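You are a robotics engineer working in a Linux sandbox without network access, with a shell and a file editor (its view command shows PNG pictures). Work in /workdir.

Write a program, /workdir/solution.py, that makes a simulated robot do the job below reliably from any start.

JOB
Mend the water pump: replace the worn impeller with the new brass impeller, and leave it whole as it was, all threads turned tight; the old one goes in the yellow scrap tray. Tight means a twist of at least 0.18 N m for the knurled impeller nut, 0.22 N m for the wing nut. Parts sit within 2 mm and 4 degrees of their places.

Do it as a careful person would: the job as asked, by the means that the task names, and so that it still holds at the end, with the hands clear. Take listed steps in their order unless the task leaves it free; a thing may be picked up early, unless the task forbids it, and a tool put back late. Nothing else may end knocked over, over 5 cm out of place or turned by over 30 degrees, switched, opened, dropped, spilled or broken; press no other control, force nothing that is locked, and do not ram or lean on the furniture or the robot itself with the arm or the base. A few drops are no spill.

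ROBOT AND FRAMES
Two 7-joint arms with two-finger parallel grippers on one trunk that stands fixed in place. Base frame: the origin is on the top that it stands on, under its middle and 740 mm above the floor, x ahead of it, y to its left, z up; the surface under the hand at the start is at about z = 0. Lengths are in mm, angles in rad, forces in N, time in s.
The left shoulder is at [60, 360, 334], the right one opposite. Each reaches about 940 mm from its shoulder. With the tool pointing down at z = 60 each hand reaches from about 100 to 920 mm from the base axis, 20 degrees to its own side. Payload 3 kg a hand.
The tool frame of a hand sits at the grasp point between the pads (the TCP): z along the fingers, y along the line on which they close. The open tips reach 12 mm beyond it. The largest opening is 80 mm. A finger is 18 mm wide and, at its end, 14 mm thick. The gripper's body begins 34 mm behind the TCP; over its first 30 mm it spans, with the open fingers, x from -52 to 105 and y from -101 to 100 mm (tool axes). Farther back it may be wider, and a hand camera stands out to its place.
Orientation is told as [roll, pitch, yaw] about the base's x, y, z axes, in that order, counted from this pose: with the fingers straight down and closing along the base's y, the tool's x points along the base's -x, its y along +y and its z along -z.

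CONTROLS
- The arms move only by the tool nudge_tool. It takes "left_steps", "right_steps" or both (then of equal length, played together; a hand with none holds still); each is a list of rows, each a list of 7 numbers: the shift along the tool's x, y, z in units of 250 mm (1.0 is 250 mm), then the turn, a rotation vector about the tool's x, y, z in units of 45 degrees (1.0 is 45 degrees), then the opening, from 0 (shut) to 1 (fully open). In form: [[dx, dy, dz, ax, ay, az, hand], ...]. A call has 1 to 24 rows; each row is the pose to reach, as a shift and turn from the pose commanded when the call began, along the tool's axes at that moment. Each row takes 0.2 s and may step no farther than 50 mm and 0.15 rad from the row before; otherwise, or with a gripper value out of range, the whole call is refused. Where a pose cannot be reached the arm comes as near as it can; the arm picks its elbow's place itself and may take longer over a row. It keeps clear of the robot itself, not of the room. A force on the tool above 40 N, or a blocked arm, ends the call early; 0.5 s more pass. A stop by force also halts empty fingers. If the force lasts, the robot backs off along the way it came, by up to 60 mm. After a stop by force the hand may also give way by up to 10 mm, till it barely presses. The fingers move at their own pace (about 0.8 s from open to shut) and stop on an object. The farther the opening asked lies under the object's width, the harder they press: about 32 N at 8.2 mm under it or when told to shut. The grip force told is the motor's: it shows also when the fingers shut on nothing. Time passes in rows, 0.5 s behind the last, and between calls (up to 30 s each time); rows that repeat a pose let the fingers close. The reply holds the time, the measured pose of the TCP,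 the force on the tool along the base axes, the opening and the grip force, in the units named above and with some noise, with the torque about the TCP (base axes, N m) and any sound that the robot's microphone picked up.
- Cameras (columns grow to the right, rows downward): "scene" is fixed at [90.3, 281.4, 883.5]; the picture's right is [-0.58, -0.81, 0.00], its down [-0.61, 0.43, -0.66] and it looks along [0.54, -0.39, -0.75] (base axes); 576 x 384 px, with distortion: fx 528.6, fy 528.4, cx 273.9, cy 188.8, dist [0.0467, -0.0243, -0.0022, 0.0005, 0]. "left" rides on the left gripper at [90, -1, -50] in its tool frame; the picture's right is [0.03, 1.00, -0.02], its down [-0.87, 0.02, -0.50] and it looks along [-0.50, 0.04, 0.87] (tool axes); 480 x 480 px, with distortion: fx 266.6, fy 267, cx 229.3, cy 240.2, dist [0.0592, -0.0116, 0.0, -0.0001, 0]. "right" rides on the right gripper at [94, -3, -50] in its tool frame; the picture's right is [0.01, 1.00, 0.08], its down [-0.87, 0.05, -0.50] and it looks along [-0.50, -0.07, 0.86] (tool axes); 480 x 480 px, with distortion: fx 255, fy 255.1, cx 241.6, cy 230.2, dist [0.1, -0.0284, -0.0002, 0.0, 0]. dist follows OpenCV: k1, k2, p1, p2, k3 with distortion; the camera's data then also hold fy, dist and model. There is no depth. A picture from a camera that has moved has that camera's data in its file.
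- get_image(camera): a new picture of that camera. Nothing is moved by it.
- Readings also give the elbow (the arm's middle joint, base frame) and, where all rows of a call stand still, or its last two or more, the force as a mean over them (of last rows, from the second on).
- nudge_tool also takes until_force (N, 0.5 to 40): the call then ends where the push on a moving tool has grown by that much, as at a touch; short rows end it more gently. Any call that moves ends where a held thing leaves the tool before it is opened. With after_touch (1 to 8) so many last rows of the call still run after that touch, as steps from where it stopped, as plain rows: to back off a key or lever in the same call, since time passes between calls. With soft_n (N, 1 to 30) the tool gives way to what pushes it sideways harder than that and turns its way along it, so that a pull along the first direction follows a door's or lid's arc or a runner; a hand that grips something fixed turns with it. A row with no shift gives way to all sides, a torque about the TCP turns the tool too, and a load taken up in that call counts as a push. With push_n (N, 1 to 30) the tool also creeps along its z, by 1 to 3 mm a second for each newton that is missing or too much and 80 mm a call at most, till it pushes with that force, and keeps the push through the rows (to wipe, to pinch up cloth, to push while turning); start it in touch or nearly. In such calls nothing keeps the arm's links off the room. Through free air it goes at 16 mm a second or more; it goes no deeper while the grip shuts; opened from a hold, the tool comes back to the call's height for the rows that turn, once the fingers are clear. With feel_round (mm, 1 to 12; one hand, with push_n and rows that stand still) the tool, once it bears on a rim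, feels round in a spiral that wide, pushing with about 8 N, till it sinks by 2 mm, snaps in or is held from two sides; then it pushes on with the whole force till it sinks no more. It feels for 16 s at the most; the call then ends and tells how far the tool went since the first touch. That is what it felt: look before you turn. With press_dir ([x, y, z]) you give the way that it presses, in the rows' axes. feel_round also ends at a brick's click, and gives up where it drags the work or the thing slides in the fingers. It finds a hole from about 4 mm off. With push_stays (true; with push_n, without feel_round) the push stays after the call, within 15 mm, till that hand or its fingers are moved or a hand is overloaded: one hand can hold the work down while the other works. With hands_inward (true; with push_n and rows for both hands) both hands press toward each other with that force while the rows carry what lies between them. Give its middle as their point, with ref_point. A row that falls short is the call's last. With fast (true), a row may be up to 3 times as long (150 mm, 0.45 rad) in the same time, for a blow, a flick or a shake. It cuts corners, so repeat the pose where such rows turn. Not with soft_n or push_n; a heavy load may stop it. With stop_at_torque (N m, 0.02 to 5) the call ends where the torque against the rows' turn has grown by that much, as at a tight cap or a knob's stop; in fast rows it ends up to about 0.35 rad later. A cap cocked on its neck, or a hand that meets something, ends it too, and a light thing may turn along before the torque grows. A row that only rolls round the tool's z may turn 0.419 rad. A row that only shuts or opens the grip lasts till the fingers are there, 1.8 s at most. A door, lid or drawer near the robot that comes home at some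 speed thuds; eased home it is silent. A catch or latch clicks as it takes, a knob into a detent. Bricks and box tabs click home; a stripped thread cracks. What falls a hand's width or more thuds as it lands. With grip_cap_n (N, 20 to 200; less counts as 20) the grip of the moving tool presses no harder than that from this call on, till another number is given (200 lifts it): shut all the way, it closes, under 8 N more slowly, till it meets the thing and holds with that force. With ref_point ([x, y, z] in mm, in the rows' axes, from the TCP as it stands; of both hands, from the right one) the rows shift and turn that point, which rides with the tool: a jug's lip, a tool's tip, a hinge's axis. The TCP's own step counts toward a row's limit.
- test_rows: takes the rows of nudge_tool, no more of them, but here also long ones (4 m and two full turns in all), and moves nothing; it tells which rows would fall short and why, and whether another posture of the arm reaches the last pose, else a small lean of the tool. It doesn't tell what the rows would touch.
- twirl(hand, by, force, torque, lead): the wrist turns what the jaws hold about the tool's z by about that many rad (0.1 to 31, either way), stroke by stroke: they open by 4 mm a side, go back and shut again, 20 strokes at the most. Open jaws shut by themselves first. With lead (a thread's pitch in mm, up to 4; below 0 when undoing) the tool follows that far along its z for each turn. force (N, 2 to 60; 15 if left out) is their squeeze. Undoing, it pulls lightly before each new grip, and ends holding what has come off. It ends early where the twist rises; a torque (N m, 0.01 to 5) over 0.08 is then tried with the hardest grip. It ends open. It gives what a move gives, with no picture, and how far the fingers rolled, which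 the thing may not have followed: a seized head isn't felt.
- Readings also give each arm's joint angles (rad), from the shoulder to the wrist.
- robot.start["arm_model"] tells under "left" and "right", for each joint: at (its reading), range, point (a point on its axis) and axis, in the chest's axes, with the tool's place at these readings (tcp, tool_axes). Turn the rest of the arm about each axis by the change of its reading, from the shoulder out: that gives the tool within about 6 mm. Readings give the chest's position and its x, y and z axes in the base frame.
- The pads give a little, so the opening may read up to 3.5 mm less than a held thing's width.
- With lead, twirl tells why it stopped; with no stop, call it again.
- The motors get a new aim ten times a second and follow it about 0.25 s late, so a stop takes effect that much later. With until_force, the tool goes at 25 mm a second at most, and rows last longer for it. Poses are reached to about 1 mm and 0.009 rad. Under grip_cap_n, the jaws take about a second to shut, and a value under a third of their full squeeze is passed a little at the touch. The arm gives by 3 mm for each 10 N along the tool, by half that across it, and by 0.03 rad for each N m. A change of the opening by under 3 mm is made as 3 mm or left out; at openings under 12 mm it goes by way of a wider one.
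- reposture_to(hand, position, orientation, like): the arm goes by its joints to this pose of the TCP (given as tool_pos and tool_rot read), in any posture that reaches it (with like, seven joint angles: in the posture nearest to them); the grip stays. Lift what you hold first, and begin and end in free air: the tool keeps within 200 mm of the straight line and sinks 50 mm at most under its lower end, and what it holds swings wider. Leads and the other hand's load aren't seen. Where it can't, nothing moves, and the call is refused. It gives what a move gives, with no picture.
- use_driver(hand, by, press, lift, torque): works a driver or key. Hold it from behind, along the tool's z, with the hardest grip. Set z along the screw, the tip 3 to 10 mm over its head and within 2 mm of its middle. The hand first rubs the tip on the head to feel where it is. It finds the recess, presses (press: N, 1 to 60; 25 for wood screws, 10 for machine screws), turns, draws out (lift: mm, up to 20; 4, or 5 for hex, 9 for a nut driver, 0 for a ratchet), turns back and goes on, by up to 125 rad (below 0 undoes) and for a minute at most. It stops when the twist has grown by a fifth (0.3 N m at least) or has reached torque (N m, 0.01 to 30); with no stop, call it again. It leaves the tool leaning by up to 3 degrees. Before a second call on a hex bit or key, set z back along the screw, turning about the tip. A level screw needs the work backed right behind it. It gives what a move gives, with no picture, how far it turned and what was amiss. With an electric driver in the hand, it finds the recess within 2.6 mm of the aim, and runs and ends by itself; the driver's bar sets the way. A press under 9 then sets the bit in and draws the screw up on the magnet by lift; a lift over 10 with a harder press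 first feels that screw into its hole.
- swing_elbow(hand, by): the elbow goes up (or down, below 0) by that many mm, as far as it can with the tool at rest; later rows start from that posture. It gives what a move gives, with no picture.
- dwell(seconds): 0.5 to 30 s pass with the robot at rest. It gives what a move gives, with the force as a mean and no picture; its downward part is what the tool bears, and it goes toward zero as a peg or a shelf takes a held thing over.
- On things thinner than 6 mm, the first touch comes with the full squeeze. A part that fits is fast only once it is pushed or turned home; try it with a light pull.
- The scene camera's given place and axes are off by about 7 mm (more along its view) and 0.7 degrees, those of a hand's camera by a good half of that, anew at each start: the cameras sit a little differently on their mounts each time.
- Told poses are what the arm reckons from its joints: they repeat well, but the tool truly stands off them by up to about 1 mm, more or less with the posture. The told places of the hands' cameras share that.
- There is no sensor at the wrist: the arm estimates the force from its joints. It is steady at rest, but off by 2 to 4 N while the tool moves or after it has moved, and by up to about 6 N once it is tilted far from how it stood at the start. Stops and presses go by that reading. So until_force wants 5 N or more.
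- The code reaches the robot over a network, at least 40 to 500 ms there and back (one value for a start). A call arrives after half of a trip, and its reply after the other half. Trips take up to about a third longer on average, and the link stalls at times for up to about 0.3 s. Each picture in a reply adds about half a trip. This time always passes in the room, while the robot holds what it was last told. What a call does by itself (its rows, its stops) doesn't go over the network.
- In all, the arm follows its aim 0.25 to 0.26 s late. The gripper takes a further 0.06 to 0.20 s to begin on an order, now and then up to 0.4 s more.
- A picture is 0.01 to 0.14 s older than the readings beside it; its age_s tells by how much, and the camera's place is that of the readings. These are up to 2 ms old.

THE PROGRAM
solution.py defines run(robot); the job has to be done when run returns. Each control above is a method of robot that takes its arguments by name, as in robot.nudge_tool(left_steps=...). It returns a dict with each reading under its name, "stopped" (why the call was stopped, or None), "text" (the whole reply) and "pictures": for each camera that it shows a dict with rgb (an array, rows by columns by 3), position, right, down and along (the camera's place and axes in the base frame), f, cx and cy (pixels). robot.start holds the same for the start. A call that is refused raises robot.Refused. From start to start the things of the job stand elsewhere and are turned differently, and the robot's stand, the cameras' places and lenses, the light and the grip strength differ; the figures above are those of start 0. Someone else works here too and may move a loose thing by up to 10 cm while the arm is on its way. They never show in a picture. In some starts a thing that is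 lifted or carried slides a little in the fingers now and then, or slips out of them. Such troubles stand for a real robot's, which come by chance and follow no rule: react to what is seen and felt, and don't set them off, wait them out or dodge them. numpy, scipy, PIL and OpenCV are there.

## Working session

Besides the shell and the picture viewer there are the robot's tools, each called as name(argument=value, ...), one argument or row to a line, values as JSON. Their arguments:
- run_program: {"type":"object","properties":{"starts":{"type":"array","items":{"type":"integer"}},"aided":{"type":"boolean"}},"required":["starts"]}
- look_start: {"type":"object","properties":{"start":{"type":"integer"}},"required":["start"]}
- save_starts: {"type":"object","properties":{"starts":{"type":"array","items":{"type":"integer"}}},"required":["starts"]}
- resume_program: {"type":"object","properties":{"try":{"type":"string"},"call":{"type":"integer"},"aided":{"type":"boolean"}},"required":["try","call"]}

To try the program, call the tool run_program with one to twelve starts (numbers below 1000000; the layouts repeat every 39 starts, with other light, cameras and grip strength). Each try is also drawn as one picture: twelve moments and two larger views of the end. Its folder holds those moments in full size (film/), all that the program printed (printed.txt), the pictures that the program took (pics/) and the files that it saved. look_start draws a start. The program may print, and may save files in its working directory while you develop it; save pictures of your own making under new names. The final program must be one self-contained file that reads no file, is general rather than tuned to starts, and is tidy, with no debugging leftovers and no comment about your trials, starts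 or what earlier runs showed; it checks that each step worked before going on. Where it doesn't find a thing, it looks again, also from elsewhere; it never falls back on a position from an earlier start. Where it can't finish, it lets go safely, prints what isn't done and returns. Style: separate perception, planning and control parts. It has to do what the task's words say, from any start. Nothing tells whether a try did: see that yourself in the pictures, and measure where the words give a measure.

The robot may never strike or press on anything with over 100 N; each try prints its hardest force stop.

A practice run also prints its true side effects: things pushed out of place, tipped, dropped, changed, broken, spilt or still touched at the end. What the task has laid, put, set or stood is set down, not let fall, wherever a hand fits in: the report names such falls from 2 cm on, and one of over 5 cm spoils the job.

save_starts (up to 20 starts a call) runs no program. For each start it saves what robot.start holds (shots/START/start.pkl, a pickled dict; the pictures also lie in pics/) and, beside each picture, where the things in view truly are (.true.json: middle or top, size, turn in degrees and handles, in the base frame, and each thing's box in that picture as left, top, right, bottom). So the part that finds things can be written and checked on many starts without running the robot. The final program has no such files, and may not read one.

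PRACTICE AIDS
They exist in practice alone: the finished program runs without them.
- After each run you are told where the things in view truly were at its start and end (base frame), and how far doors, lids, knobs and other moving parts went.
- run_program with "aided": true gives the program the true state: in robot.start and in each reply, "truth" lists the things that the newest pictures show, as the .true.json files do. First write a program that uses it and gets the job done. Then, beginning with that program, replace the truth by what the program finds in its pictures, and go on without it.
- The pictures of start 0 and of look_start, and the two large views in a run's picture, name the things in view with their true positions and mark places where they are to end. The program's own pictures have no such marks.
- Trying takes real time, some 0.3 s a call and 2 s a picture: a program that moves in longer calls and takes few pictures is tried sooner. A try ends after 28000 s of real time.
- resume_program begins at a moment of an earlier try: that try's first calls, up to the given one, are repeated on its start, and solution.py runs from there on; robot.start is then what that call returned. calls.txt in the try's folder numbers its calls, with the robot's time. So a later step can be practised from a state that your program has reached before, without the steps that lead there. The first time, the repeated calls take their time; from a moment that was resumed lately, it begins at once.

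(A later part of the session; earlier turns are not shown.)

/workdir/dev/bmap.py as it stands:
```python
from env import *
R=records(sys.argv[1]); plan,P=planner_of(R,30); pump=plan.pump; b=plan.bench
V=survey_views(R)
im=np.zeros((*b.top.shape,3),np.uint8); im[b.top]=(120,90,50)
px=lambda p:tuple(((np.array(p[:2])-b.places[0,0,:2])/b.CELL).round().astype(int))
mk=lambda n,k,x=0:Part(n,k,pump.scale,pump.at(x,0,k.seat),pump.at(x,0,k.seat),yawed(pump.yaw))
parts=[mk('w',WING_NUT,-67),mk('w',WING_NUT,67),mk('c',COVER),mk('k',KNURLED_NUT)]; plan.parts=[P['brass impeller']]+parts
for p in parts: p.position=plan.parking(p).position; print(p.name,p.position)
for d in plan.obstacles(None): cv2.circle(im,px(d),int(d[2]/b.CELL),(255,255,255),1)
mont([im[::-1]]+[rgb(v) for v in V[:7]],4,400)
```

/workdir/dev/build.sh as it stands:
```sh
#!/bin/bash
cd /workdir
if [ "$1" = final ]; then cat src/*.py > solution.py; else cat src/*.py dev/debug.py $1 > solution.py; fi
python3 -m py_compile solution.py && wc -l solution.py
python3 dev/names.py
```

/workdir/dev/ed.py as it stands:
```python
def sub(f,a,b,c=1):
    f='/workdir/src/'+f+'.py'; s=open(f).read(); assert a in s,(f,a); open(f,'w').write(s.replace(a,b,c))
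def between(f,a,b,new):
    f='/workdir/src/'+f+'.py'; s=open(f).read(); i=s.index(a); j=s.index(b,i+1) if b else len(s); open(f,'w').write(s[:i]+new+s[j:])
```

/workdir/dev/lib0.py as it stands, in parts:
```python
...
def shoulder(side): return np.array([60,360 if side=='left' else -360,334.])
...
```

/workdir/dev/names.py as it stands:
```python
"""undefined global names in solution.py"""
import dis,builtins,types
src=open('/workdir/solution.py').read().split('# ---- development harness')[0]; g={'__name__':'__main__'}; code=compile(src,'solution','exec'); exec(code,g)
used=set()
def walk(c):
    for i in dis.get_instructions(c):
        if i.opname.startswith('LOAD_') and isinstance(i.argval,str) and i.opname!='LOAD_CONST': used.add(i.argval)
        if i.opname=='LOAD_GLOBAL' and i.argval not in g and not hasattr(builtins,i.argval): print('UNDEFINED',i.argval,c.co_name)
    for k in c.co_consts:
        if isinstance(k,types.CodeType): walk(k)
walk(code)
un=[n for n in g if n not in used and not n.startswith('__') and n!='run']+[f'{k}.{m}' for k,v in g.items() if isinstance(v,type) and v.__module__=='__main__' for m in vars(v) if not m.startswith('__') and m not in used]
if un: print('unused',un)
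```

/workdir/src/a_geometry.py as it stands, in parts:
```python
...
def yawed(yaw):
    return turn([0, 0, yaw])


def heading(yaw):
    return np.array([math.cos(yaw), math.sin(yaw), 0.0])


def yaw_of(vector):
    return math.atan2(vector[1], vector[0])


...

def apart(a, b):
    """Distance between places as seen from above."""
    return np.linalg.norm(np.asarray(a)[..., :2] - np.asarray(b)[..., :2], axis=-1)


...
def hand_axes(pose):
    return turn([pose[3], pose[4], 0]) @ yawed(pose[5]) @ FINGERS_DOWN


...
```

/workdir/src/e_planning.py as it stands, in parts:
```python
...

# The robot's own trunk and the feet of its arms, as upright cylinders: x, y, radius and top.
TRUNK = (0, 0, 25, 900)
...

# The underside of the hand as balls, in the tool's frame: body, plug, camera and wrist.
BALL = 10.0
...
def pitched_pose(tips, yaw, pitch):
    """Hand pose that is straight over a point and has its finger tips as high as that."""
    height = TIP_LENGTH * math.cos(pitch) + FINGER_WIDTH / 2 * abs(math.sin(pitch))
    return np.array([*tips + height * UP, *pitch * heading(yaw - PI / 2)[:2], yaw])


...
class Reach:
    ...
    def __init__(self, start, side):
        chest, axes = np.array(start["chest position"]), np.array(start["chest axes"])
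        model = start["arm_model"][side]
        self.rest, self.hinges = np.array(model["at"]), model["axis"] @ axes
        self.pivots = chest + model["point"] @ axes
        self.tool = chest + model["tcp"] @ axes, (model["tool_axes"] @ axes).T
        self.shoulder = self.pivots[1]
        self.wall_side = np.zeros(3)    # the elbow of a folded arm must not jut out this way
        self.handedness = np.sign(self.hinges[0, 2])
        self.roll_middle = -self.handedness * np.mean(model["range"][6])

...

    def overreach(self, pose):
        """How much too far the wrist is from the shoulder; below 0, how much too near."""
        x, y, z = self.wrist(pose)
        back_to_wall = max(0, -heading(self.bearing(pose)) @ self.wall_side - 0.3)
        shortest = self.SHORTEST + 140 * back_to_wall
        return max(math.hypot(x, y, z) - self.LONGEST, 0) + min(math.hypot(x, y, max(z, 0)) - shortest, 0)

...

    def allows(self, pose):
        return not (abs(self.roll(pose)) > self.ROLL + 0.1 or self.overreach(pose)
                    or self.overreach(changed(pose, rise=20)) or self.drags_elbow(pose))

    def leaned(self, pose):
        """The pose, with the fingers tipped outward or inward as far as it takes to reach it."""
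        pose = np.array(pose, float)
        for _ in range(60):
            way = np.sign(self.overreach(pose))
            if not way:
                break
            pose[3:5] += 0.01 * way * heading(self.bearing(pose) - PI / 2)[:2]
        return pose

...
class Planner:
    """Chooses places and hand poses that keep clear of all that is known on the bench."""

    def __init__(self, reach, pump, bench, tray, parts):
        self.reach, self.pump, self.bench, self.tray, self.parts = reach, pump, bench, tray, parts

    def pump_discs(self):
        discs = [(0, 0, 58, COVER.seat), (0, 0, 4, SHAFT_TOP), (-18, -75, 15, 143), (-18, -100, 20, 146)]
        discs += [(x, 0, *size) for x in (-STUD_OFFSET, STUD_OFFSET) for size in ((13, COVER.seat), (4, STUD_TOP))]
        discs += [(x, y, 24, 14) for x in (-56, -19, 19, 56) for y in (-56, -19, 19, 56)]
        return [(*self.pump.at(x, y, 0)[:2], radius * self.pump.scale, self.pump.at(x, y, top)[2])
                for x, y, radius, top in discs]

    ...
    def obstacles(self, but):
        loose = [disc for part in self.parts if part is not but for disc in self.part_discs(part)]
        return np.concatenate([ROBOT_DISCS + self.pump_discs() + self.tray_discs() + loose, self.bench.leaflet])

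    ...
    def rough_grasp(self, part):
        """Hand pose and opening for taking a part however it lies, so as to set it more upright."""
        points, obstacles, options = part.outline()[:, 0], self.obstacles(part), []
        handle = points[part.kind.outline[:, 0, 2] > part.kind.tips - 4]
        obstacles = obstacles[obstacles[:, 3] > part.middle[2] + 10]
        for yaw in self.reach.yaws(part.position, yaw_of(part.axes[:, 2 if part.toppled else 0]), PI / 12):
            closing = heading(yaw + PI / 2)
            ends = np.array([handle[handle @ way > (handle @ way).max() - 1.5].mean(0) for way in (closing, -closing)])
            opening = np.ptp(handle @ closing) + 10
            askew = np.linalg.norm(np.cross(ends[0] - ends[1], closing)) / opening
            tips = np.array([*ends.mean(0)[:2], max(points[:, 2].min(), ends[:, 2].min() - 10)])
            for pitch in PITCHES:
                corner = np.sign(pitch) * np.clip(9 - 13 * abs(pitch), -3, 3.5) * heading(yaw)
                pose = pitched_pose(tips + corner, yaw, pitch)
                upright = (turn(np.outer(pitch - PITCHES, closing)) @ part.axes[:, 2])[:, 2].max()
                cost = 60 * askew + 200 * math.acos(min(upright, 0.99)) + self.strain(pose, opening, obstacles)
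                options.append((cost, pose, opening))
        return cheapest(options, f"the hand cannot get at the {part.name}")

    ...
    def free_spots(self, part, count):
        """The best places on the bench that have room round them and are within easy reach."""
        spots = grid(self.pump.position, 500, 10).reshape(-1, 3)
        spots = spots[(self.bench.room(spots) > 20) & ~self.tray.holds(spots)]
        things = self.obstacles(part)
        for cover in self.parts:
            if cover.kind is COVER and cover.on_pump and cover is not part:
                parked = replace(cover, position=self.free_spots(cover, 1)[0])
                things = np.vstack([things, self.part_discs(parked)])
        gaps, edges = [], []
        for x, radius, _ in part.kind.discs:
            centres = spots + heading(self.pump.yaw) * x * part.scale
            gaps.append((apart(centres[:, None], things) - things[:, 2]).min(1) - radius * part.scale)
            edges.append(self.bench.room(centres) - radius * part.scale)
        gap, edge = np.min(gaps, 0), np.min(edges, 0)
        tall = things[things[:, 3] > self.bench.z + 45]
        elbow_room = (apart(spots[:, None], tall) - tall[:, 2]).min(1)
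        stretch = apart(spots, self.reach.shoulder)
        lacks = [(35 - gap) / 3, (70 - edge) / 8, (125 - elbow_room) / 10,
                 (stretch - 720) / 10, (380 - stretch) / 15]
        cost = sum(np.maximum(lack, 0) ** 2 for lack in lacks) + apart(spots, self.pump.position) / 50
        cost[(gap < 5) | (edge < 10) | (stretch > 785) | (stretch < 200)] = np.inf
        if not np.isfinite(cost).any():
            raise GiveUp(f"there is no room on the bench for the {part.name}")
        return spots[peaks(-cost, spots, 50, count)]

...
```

View /workdir/dev/a.png

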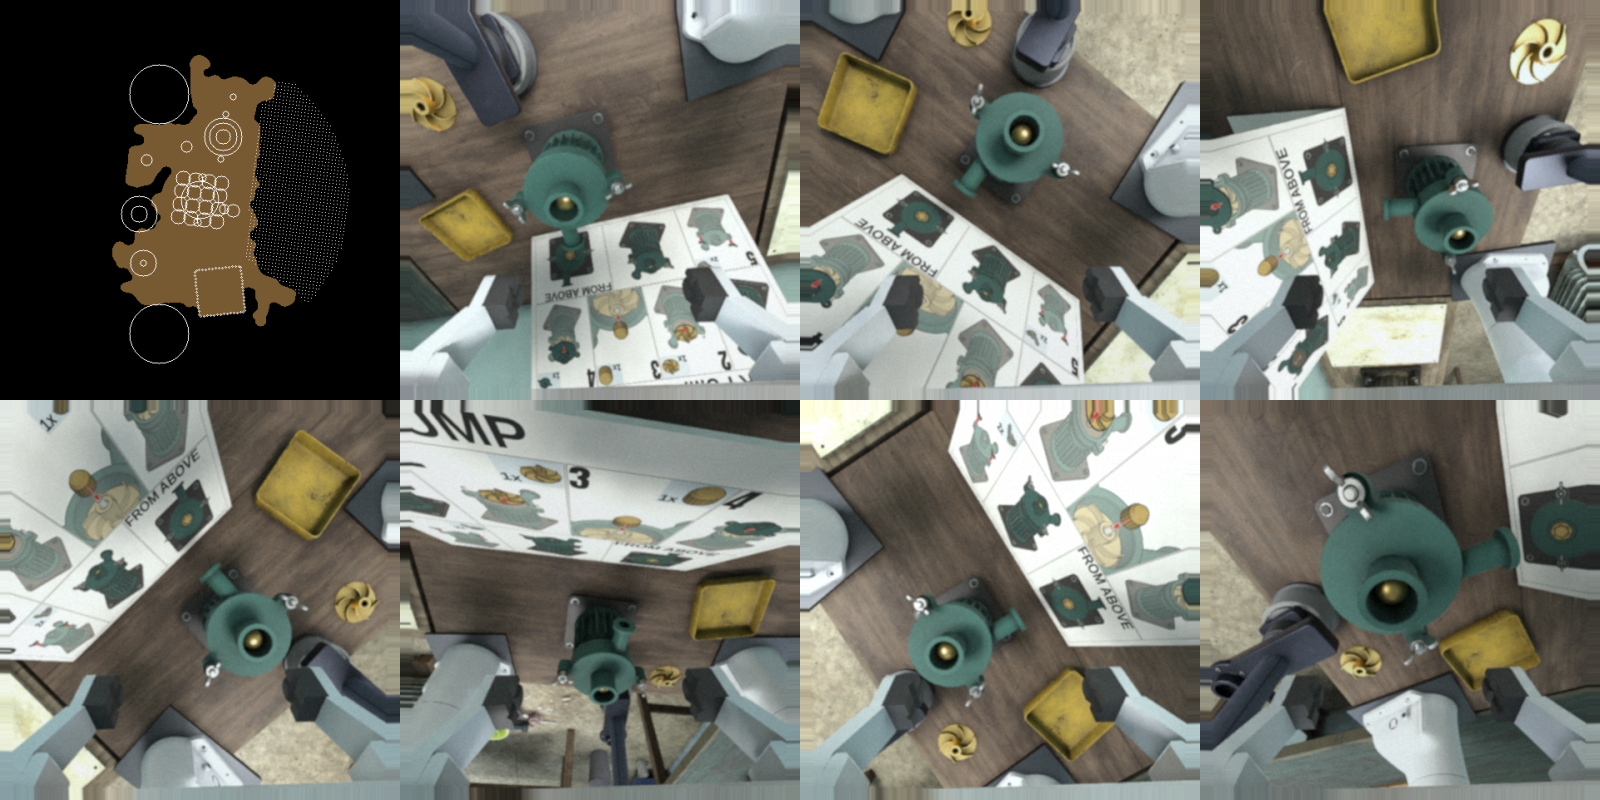

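```bash
cd /workdir/dev; python3 - <<'E'
from ed import *
between('e_planning',"# The robot's own trunk",'# The underside','''TRUNK = (0, 0)

''')
sub('e_planning','ROBOT_DISCS + self.pump_discs()','self.robot_discs() + self.pump_discs()')
sub('e_planning','''    def pump_discs(self):''','''    def robot_discs(self):
        x, y, z = self.reach.shoulder
        return [(*TRUNK, 30, 900), (*TRUNK, 55, 100), (x, y, 90, z + 100), (x, -y, 145, z + 100)]

    def pump_discs(self):''')
sub('e_planning','''    """Chooses places and hand poses that keep clear of all that is known on the bench."""''','''    """Chooses places and hand poses that keep clear of all that is known on the bench.

    Obstacles are upright cylinders, called discs: (x, y, radius, height of the top).
    """''')
between('e_planning','    def overreach(','    def allows(','''    def slopes(self, wrist):
        """How steeply the upper arm rises to the elbow, and the forearm falls to the wrist."""
        span = np.linalg.norm(wrist)
        rise = math.asin(wrist[2] / span)
        return (corner(span, self.UPPER_ARM, self.FOREARM) + rise,
                corner(span, self.FOREARM, self.UPPER_ARM) - rise + self.FOREARM_CRANK)

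    def overreach(self, pose):
        """1 if the wrist is too far from the shoulder, -1 if it is too near, else 0."""
        x, y, z = wrist = self.wrist(pose)
        elbow = self.UPPER_ARM * math.cos(self.slopes(wrist)[0]) * heading(yaw_of(wrist))
        if math.hypot(x, y, max(z, 0)) < self.SHORTEST or elbow @ self.wall_side > 40:
            return -1
        return int(math.hypot(x, y, z) > self.LONGEST)

    def drags_elbow(self, pose):
        """Whether the hand leans sideways on so straight a wrist that the elbow swings out."""
        wrist = self.wrist(pose)
        outward, sideways, _ = -hand_axes(pose)[:, 2] @ yawed(yaw_of(wrist))
        bend = math.acos(-outward) - self.slopes(wrist)[1]
        return bend < -0.2 or abs(sideways) > 0.12 + 0.8 * max(bend, 0)

''')
sub('e_planning','way = np.sign(self.overreach(pose))','way = self.overreach(pose)')
sub('e_planning','self.wall_side = np.zeros(3)    # the elbow of a folded arm must not jut out this way','self.wall_side = np.array([0, np.sign(self.shoulder[1]), 0])    # where the elbow must not jut out')
sub('e_planning','''                corner = np.sign(pitch) * np.clip(9 - 13 * abs(pitch), -3, 3.5) * heading(yaw)
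                pose = pitched_pose(tips + corner, yaw, pitch)''','''                to_edge = np.sign(pitch) * np.clip(9 - 13 * abs(pitch), -3, 3.5) * heading(yaw)
                pose = pitched_pose(tips + to_edge, yaw, pitch)''')
sub('a_geometry','''def apart(a, b):''','''def corner(a, b, opposite):
    """The angle between two sides of a triangle."""
    return math.acos(min(max((a * a + b * b - opposite ** 2) / (2 * a * b), -1), 1))


def apart(a, b):''')
between('e_planning','        tall = things[things[:, 3]','        if not np.isfinite(cost)','''        hand_room, arm_room = ((apart(spots[:, None], tall) - tall[:, 2]).min(1)
                               for tall in (things[things[:, 3] > self.bench.z + top] for top in (45, 250)))
        stretch = apart(spots, self.reach.shoulder)
        lacks = [(35 - gap) / 3, (70 - edge) / 8, (125 - hand_room) / 10, (130 - arm_room) / 8,
                 (stretch - 720) / 10, (380 - stretch) / 15]
        cost = sum(np.maximum(lack, 0) ** 2 for lack in lacks) + apart(spots, self.pump.position) / 50
        behind_trunk = apart(np.linspace(spots, self.reach.shoulder, 12), TRUNK).min(0) < 115
        cost[(gap < 5) | (edge < 10) | (stretch > 785) | (stretch < 200) | behind_trunk] = np.inf
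''')
E
./build.sh; python3 bmap.py 038_start32
```

```text
1861 solution.py
w [252.7  -97.45  -9.62]
w [302.7  342.55  -9.62]
c [262.7  222.55  -9.62]
k [ 192.7  -117.45   -9.62]
```

```bash
cd /workdir; wc -l src/*.py solution.py; cat dev/build.sh; cat src/a_geometry.py src/b_shapes.py
```

```text
    96 src/a_geometry.py
   153 src/b_shapes.py
   152 src/c_vision.py
   367 src/d_scene.py
   377 src/e_planning.py
   155 src/f_control.py
   503 src/g_job.py
  1861 solution.py
  3664 total
#!/bin/bash
cd /workdir
if [ "$1" = final ]; then cat src/*.py > solution.py; else cat src/*.py dev/debug.py $1 > solution.py; fi
python3 -m py_compile solution.py && wc -l solution.py
python3 dev/names.py
"""Mend the water pump: open it, change the impeller for the brass one, and close it tight.

Lengths are in mm, angles in rad, and places in the robot's base frame. A hand pose is the
vector (x, y, z, lean x, lean y, yaw): fingers down, turned by yaw, then tipped by the lean.
"""

import math
from contextlib import suppress
from dataclasses import dataclass, replace

import cv2
import numpy as np
from scipy.optimize import least_squares
from scipy.spatial.transform import Rotation


class Setback(Exception):
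    """A step did not work out; it may be tried again."""


class Refusal(Setback):
    """The robot would not make a move."""


class GiveUp(Exception):
    """The job cannot be finished."""


# --------------------------------------------------------------------------------------
# Geometry
# --------------------------------------------------------------------------------------

PI = math.pi
UP = np.array([0.0, 0.0, 1.0])
FINGERS_DOWN = np.diag([-1.0, 1.0, -1.0])


def turn(vector):
    return Rotation.from_rotvec(vector).as_matrix()


def yawed(yaw):
    return turn([0, 0, yaw])


def heading(yaw):
    return np.array([math.cos(yaw), math.sin(yaw), 0.0])


def yaw_of(vector):
    return math.atan2(vector[1], vector[0])


def wrap(angle, period=2 * PI):
    return (angle + period / 2) % period - period / 2


def corner(a, b, opposite):
    """The angle between two sides of a triangle."""
    return math.acos(min(max((a * a + b * b - opposite ** 2) / (2 * a * b), -1), 1))


def apart(a, b):
    """Distance between places as seen from above."""
    return np.linalg.norm(np.asarray(a)[..., :2] - np.asarray(b)[..., :2], axis=-1)


def grid(centre, reach, step):
    """Level square of places around a centre, as an array of rows by columns by 3."""
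    line = np.arange(-(reach // step), reach // step + 1) * step
    x, y = np.meshgrid(line, line)
    return np.dstack([x, y, 0 * x]) + centre


def upright_pose(position, yaw):
    return np.array([*position, 0.0, 0.0, yaw])


def changed(pose, rise=0.0, z=None, yaw=None):
    pose = np.array(pose, float)
    pose[2] = (pose[2] if z is None else z) + rise
    pose[5] = pose[5] if yaw is None else yaw
    return pose


def hand_axes(pose):
    return turn([pose[3], pose[4], 0]) @ yawed(pose[5]) @ FINGERS_DOWN


def hand_pose(position, axes, yaw_near):
    sine = np.cross(UP, -axes[:, 2])
    lean = sine / np.sinc(math.atan2(np.linalg.norm(sine), -axes[2, 2]) / PI)
    yaw = yaw_of(turn(-lean) @ -axes[:, 0])
    return np.array([*position, lean[0], lean[1], yaw_near + wrap(yaw - yaw_near)])


# --------------------------------------------------------------------------------------
# Shapes of the parts, at unit scale, with the origin in the middle of the foot
#
# An outline is an array of edge points, each with its place, its tangent and the normals
# of two faces. The edge shows where just one of these faces looks at the camera. A short
# tangent marks an edge of which only the direction is known, not the exact place.
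# --------------------------------------------------------------------------------------

PUMP_TOP = 181.9
STUD_OFFSET = 67.0
STUD_TOP = 163.7
SHAFT_TOP = 161.0
TRAY_RIM = 29.0
TRAY_FLOOR = 4.0

TOP, WALL, BOTTOM, NO_FACE = (0, 1), (1, 0), (0, -1), (0, 0)


def ring(radius, z, angles, faces=(TOP, NO_FACE), x=0.0):
    """Level circle; its faces are given as (outward, upward) normals."""
    if np.isscalar(angles):
        angles = np.arange(angles) * 2 * PI / angles
    out = np.c_[np.cos(angles), np.sin(angles), 0 * angles]
    normals = [out * outward + UP * upward for outward, upward in faces]
    return np.stack([out * radius + [x, 0, z], np.cross(UP, out), *normals], 1)


def line(start, end, count, face=UP, other=(0, 0, 0)):
    span = np.subtract(end, start)
    share = (np.arange(count)[:, None] + 0.5) / count
    rest = [0 * share + vector for vector in (span / np.linalg.norm(span), face, other)]
    return np.stack([start + share * span, *rest], 1)


def placed(outline, position, axes, scale=1.0):
    outline = outline @ axes.T
    outline[:, 0] = outline[:, 0] * scale + position
    return outline


def repeated(count, *outlines):
    outline = np.concatenate(outlines)
    return np.concatenate([placed(outline, 0, yawed(2 * PI * k / count)) for k in range(count)])


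def barrel(radius, low, high, count):
    """The two side lines of a cylinder, wherever it is seen from."""
    half = PI / 16
    side = line((radius, 0, low), (radius, 0, high), count, heading(half), heading(-half))
    return repeated(16, side)


def knurls(radius, low, high):
    stripes = repeated(12, line((radius, 0, low), (radius, 0, high), 2, heading(0)))
    stripes[:, 1] *= 0.02
    return stripes


def lathed(profile, count):
    """The rings of a convex turned body, from its (radius, z) profile going up."""
    normals = np.diff(profile, axis=0)[:, ::-1] * [1, -1]
    rings = zip(profile[1:], normals, normals[1:])
    return np.concatenate([ring(*corner, count, faces) for corner, *faces in rings])


def wing_outline():
    corners = np.array([(5.6, 0, 10.2), (10.6, 0, 19.1), (16.1, 0, 19.9), (18.7, 0, 16.7),
                        (17.6, 0, 11.0), (8.2, 0, 1.8)])
    across = np.array([0, 1.8, 0])
    edges = [line(corner - across, corner + across, 1) for corner in corners[1:3]]
    for k, (start, end, count) in enumerate(zip(corners, corners[1:], (4, 3, 2, 2, 4))):
        rim = np.cross(end - start, across)
        for side in (across, -across):
            edges.append(line(start + side, end + side, count, rim, side * (k > 2)))
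    between_wings = np.linspace(0.45, PI - 0.45, 13)
    edges += [ring(8.08, 10.2, between_wings[::2]), ring(8.08, 10.2, between_wings[1::2], (TOP, WALL))]
    return np.concatenate([repeated(2, *edges), ring(4.6, 10.2, 12),
                           ring(8.08, 0, 18, (BOTTOM, WALL)), ring(4.6, 0, 12, (BOTTOM, NO_FACE))])


def vane_outline():
    radii = np.arange(14.0, 39.0, 3.0)
    tops = [radius * heading(-0.036 * (40.3 - radius)) + 10.2 * UP for radius in radii]
    return repeated(6, *[line(start, end, 1) for start, end in zip(tops, tops[1:])])


COVER_RINGS = np.concatenate([
    repeated(2, ring(56.5, 9.3, np.linspace(0.26, PI - 0.26, 32), (TOP, WALL))),
    ring(23.05, 46.2, 24), ring(16.8, 46.2, 32)])
COVER_EARS = repeated(
    2, ring(11.0, 9.4, np.linspace(-1.7, 1.7, 12), (TOP, WALL), STUD_OFFSET),
    line((57, 10, 9.4), (63, 10, 9.4), 3, UP, (0, 1, 0)),
    line((57, -10, 9.4), (63, -10, 9.4), 3, UP, (0, -1, 0)),
    ring(4.6, 9.4, 10, x=STUD_OFFSET))
WING_HUB = ring(8.08, 10.2, 20)
IMPELLER_RINGS = np.concatenate([
    lathed([(0, 0), (40.1, 0), (40.1, 3.0), (0, 3.0)], 40),
    ring(11.45, 25.9, 20), ring(5.5, 25.9, 14)])


@dataclass(frozen=True, eq=False)
class Kind:
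    """What is known of a kind of part."""
    outline: np.ndarray
    period: float       # it looks the same after this turn; 0 if it is round
    discs: tuple        # (x, radius, height) of upright cylinders that contain it
    width: float        # between the pads
    tips: float         # height of the finger tips that hold it
    seat: float         # height of its foot over the bench in the whole pump
    entry: float        # height at which its foot meets the stud or shaft
    lying: tuple        # (tilt, turn about its own axis) of the ways that it lies when fallen over
    rings: object = None    # the round edges of a large part
    thread: float = 0   # length of thread that it is screwed down by
    pitch: float = 0

    @property
    def height(self):
        return max(height for _, _, height in self.discs)

    @property
    def radius(self):
        return max(abs(x) + radius for x, radius, _ in self.discs)

    @property
    def search_step(self):
        return min(max(self.radius / 10, 2), 4)


COVER = Kind(
    outline=np.concatenate([COVER_RINGS, COVER_EARS]), rings=COVER_RINGS,
    period=PI, lying=((0.25, 0), (0.25, PI / 2)),
    discs=((0, 57, 10), (0, 42, 16), (0, 24, 46.2), (67, 11, 10), (-67, 11, 10)),
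    width=46.0, tips=28.0, seat=135.7, entry=STUD_TOP - 3)
WING_NUT = Kind(
    outline=wing_outline(), period=PI, lying=((PI / 2, 0.31), (PI / 2, -0.31), (2.15, 0), (PI, 0)),
    discs=((0, 19, 19.9),),
    width=15.5, tips=2.5, seat=145.2, entry=STUD_TOP, thread=8.5, pitch=1.17)
KNURLED_NUT = Kind(
    outline=np.concatenate([
        ring(11.6, 1.2, 24, (BOTTOM, WALL)), barrel(11.6, 1.2, 13.2, 3), knurls(11.6, 2, 12),
        ring(11.6, 13.2, 24),
        lathed([(11.0, 13.2), (10.2, 15.5), (8.2, 17.8), (4.8, 19.5), (0, 20.2)], 24),
        ring(11.0, 0, 12, (BOTTOM, NO_FACE)), ring(4.6, 0, 14, (BOTTOM, NO_FACE))]),
    period=0.0, lying=((PI / 4, 0), (PI / 2, 0), (3 * PI / 4, 0), (PI, 0)),
    discs=((0, 12, 20.2),),
    width=22.3, tips=3.5, seat=149.3, entry=SHAFT_TOP, thread=8.3, pitch=1.0)
IMPELLER = Kind(
    outline=np.concatenate([IMPELLER_RINGS, vane_outline()]), rings=IMPELLER_RINGS,
    period=PI / 3, lying=((0.3, 0), (0.3, 0.35), (0.3, 0.7)),
    discs=((0, 41, 12), (0, 12, 26.1)),
    width=23.0, tips=14.5, seat=122.4, entry=SHAFT_TOP)
```

```bash
cd /workdir; cat src/c_vision.py
```

```text
# --------------------------------------------------------------------------------------
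# Perception: pictures and edges
# --------------------------------------------------------------------------------------

def blurred(image, sigma):
    return cv2.GaussianBlur(np.asarray(image, np.float32), (0, 0), sigma)


def nearest(image, pixels):
    rows = np.clip(pixels[..., 1] + 0.5, 0, image.shape[0] - 1).astype(int)
    columns = np.clip(pixels[..., 0] + 0.5, 0, image.shape[1] - 1).astype(int)
    return image[rows, columns]


def sampled(image, pixels):
    return cv2.remap(image, pixels.astype(np.float32), None, cv2.INTER_LINEAR)


class View:
    """A picture freed of lens distortion, with the camera that took it."""

    def __init__(self, picture):
        rgb = np.asarray(picture["rgb"], np.uint8)
        fx, fy, cx, cy = picture["f"], picture.get("fy", picture["f"]), picture["cx"], picture["cy"]
        self.focal, self.middle = np.array([fx, fy]), np.array([cx, cy])
        self.told_position = np.array(picture["position"], float)
        self.told_axes = np.array([picture[name] for name in ("right", "down", "along")])
        self.position, self.axes = self.told_position, self.told_axes
        lens = np.array([[fx, 0, cx], [0, fy, cy], [0, 0, 1]])
        bend = np.array(picture.get("dist", np.zeros(5)), float)
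        maps = cv2.initUndistortRectifyMap(lens, bend, None, lens, rgb.shape[1::-1], cv2.CV_32FC1)
        rgb = cv2.remap(rgb, *maps, cv2.INTER_CUBIC, borderMode=cv2.BORDER_REPLICATE)
        inside = cv2.remap(np.ones(rgb.shape[:2], np.uint8), *maps, cv2.INTER_NEAREST)
        self.valid = cv2.erode(inside, np.ones((5, 5)), borderValue=0)
        self.tone = np.log(rgb.astype(np.float32) + 25)
        smooth = blurred(self.tone, 0.8)
        gx, gy = (cv2.Sobel(smooth, cv2.CV_32F, k, 1 - k, scale=0.125) for k in (1, 0))
        xx, yy, xy = (gx * gx).sum(2), (gy * gy).sum(2), (gx * gy).sum(2)
        self.grain = np.dstack([xx - yy, 2 * xy]) / (xx + yy + 0.06 ** 2)[..., None]

    def correct(self, mount):
        """Apply the camera's mounting error: a shift and a turn in its own axes."""
        self.position = self.told_position + mount[:3] @ self.told_axes
        self.axes = turn(mount[3:]) @ self.told_axes

    def project(self, points):
        local = (points - self.position) @ self.axes.T
        return local[..., :2] / np.maximum(local[..., 2:], 1) * self.focal + self.middle

    def shows(self, points):
        return nearest(self.valid, self.project(points)) > 0

    def covered_by(self, corners):
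        """Mask of the pixels that a convex body takes up."""
        hull = cv2.convexHull(np.clip(self.project(corners), -1e4, 1e4).round().astype(np.int32))
        return cv2.fillConvexPoly(np.zeros_like(self.valid), hull, 1) > 0

    def hide(self, corners):
        self.valid[self.covered_by(corners)] = 0

    def hide_fingers(self, pose, width):
        for side in (-1, 1):
            corners = [(x, side * (width / 2 + y), z) for x in (-11, 11)
                       for y, z in ((-1, 13), (17, 13), (-1, -25), (34, -25))]
            self.hide(pose[:3] + corners @ hand_axes(pose).T)

    def clutter(self, points):
        """How thickly edges of all directions lie round the points."""
        crossing = blurred(np.linalg.norm(self.grain, axis=2), 7) - np.linalg.norm(blurred(self.grain, 7), axis=2)
        return nearest(crossing, self.project(points))

    def edges_of(self, outline, shifts=0.0):
        """Pixels, picture normals and visibility of an outline's points."""
        points = outline[:, 0] + shifts
        pixels = self.project(points)
        along = self.project(points + 0.1 * outline[:, 1]) - pixels
        along /= np.hypot(along[..., :1], along[..., 1:]) + 1e-9
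        first, second = (np.einsum("...k,...k", self.position - points, outline[:, k]) > 0
                         for k in (2, 3))
        visible = (first != second) & (nearest(self.valid, pixels) > 0)
        return pixels, along[..., ::-1] * [-1, 1], visible


def edge_scores(views, outlines, positions, slack=0.0):
    """How well the pictures' edges run along each outline at each position, from -1 to 1."""
    total, count = np.zeros((2, len(outlines), len(positions)))
    for view in views:
        distance = np.linalg.norm(positions.mean(0) - view.position)
        grain = blurred(view.grain, 0.5 + 0.4 * slack * view.focal[0] / distance)
        for k, outline in enumerate(outlines):
            for first in range(0, len(positions), 500):
                batch = slice(first, first + 500)
                pixels, normals, visible = view.edges_of(outline, positions[batch, None])
                seen, nx, ny = nearest(grain, pixels), normals[..., 0], normals[..., 1]
                agreement = seen[..., 0] * (nx * nx - ny * ny) + seen[..., 1] * 2 * nx * ny
                total[k, batch] += (agreement * visible).sum(1)
                count[k, batch] += visible.sum(1)
    return total / np.maximum(count, np.maximum(0.6 * count.max(1, keepdims=True), 15))


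def nearby_edges(view, outline, reach):
    """For each outline point the best edge within reach pixels: place, normal and weight."""
    pixels, normals, visible = view.edges_of(outline)
    steps = np.arange(-reach - 1.5, reach + 1.6, 0.5)
    path = pixels[:, None] + steps[None, :, None] * normals[:, None]
    aside = (normals[:, ::-1] * [1, -1])[:, None]
    tone = sum(sampled(view.tone, path + k * aside) for k in (-1, 0, 1)) / 3
    slope = np.linalg.norm(tone[:, 4:] + tone[:, 3:-1] - tone[:, 1:-3] - tone[:, :-4], axis=2) / 3
    before, peak, after, steps = slope[:, :-2], slope[:, 1:-1], slope[:, 2:], steps[3:-3]
    merit = (peak >= before) * (peak > after) * peak * np.exp(-1.4 * (steps / reach) ** 2)
    best = np.arange(len(merit)), merit.argmax(1)
    before, peak, after = before[best], peak[best], after[best]
    between = 0.25 * (before - after) / np.minimum(before - 2 * peak + after, -1e-6)
    offset = steps[best[1]] + np.clip(between, -0.25, 0.25)
    weight = visible * (merit[best] > 0) * peak ** 2 / (peak ** 2 + 0.04 ** 2)
    return pixels + offset[:, None] * normals, normals, weight * np.linalg.norm(outline[:, 1], axis=1)


def fit_edges(views, build, guess, spread, reaches):
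    """Adjust the parameters of build(parameters) until its outline lies on the edges."""
    guess, spread = np.array(guess, float), np.array(spread, float)
    values = guess.copy()

    def misses(parameters, edges):
        points = build(parameters)[:, 0]
        return np.concatenate([((view.project(points) - pixels) * normals).sum(1)
                               for view, (pixels, normals, _) in zip(views, edges)])

    for reach in reaches:
        outline = build(values)
        edges = [nearby_edges(view, outline, reach) for view in views]
        strength = np.concatenate([weight for _, _, weight in edges])
        miss = misses(values, edges)
        slopes = np.array([misses(values + d, edges) - miss for d in np.diag(spread / 1e3)]).T * 1e3
        step = np.zeros(len(values))
        for _ in range(4):
            weighted = slopes.T * strength / (1 + (4 * (miss + slopes @ step) / reach) ** 2)
            step = -np.linalg.solve(weighted @ slopes + np.eye(len(values)),
                                    weighted @ miss + (values - guess) / spread)
        values = values + step * spread
    return values


def peaks(scores, positions, spacing, count):
    """Indices of the best scores whose positions keep a distance from each other."""
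    scores, chosen = scores.copy(), []
    while len(chosen) < count and np.isfinite(scores.max()):
        chosen.append(int(scores.argmax()))
        scores[np.linalg.norm(positions - positions[chosen[-1]], axis=1) < spacing] = -np.inf
    return chosen
```

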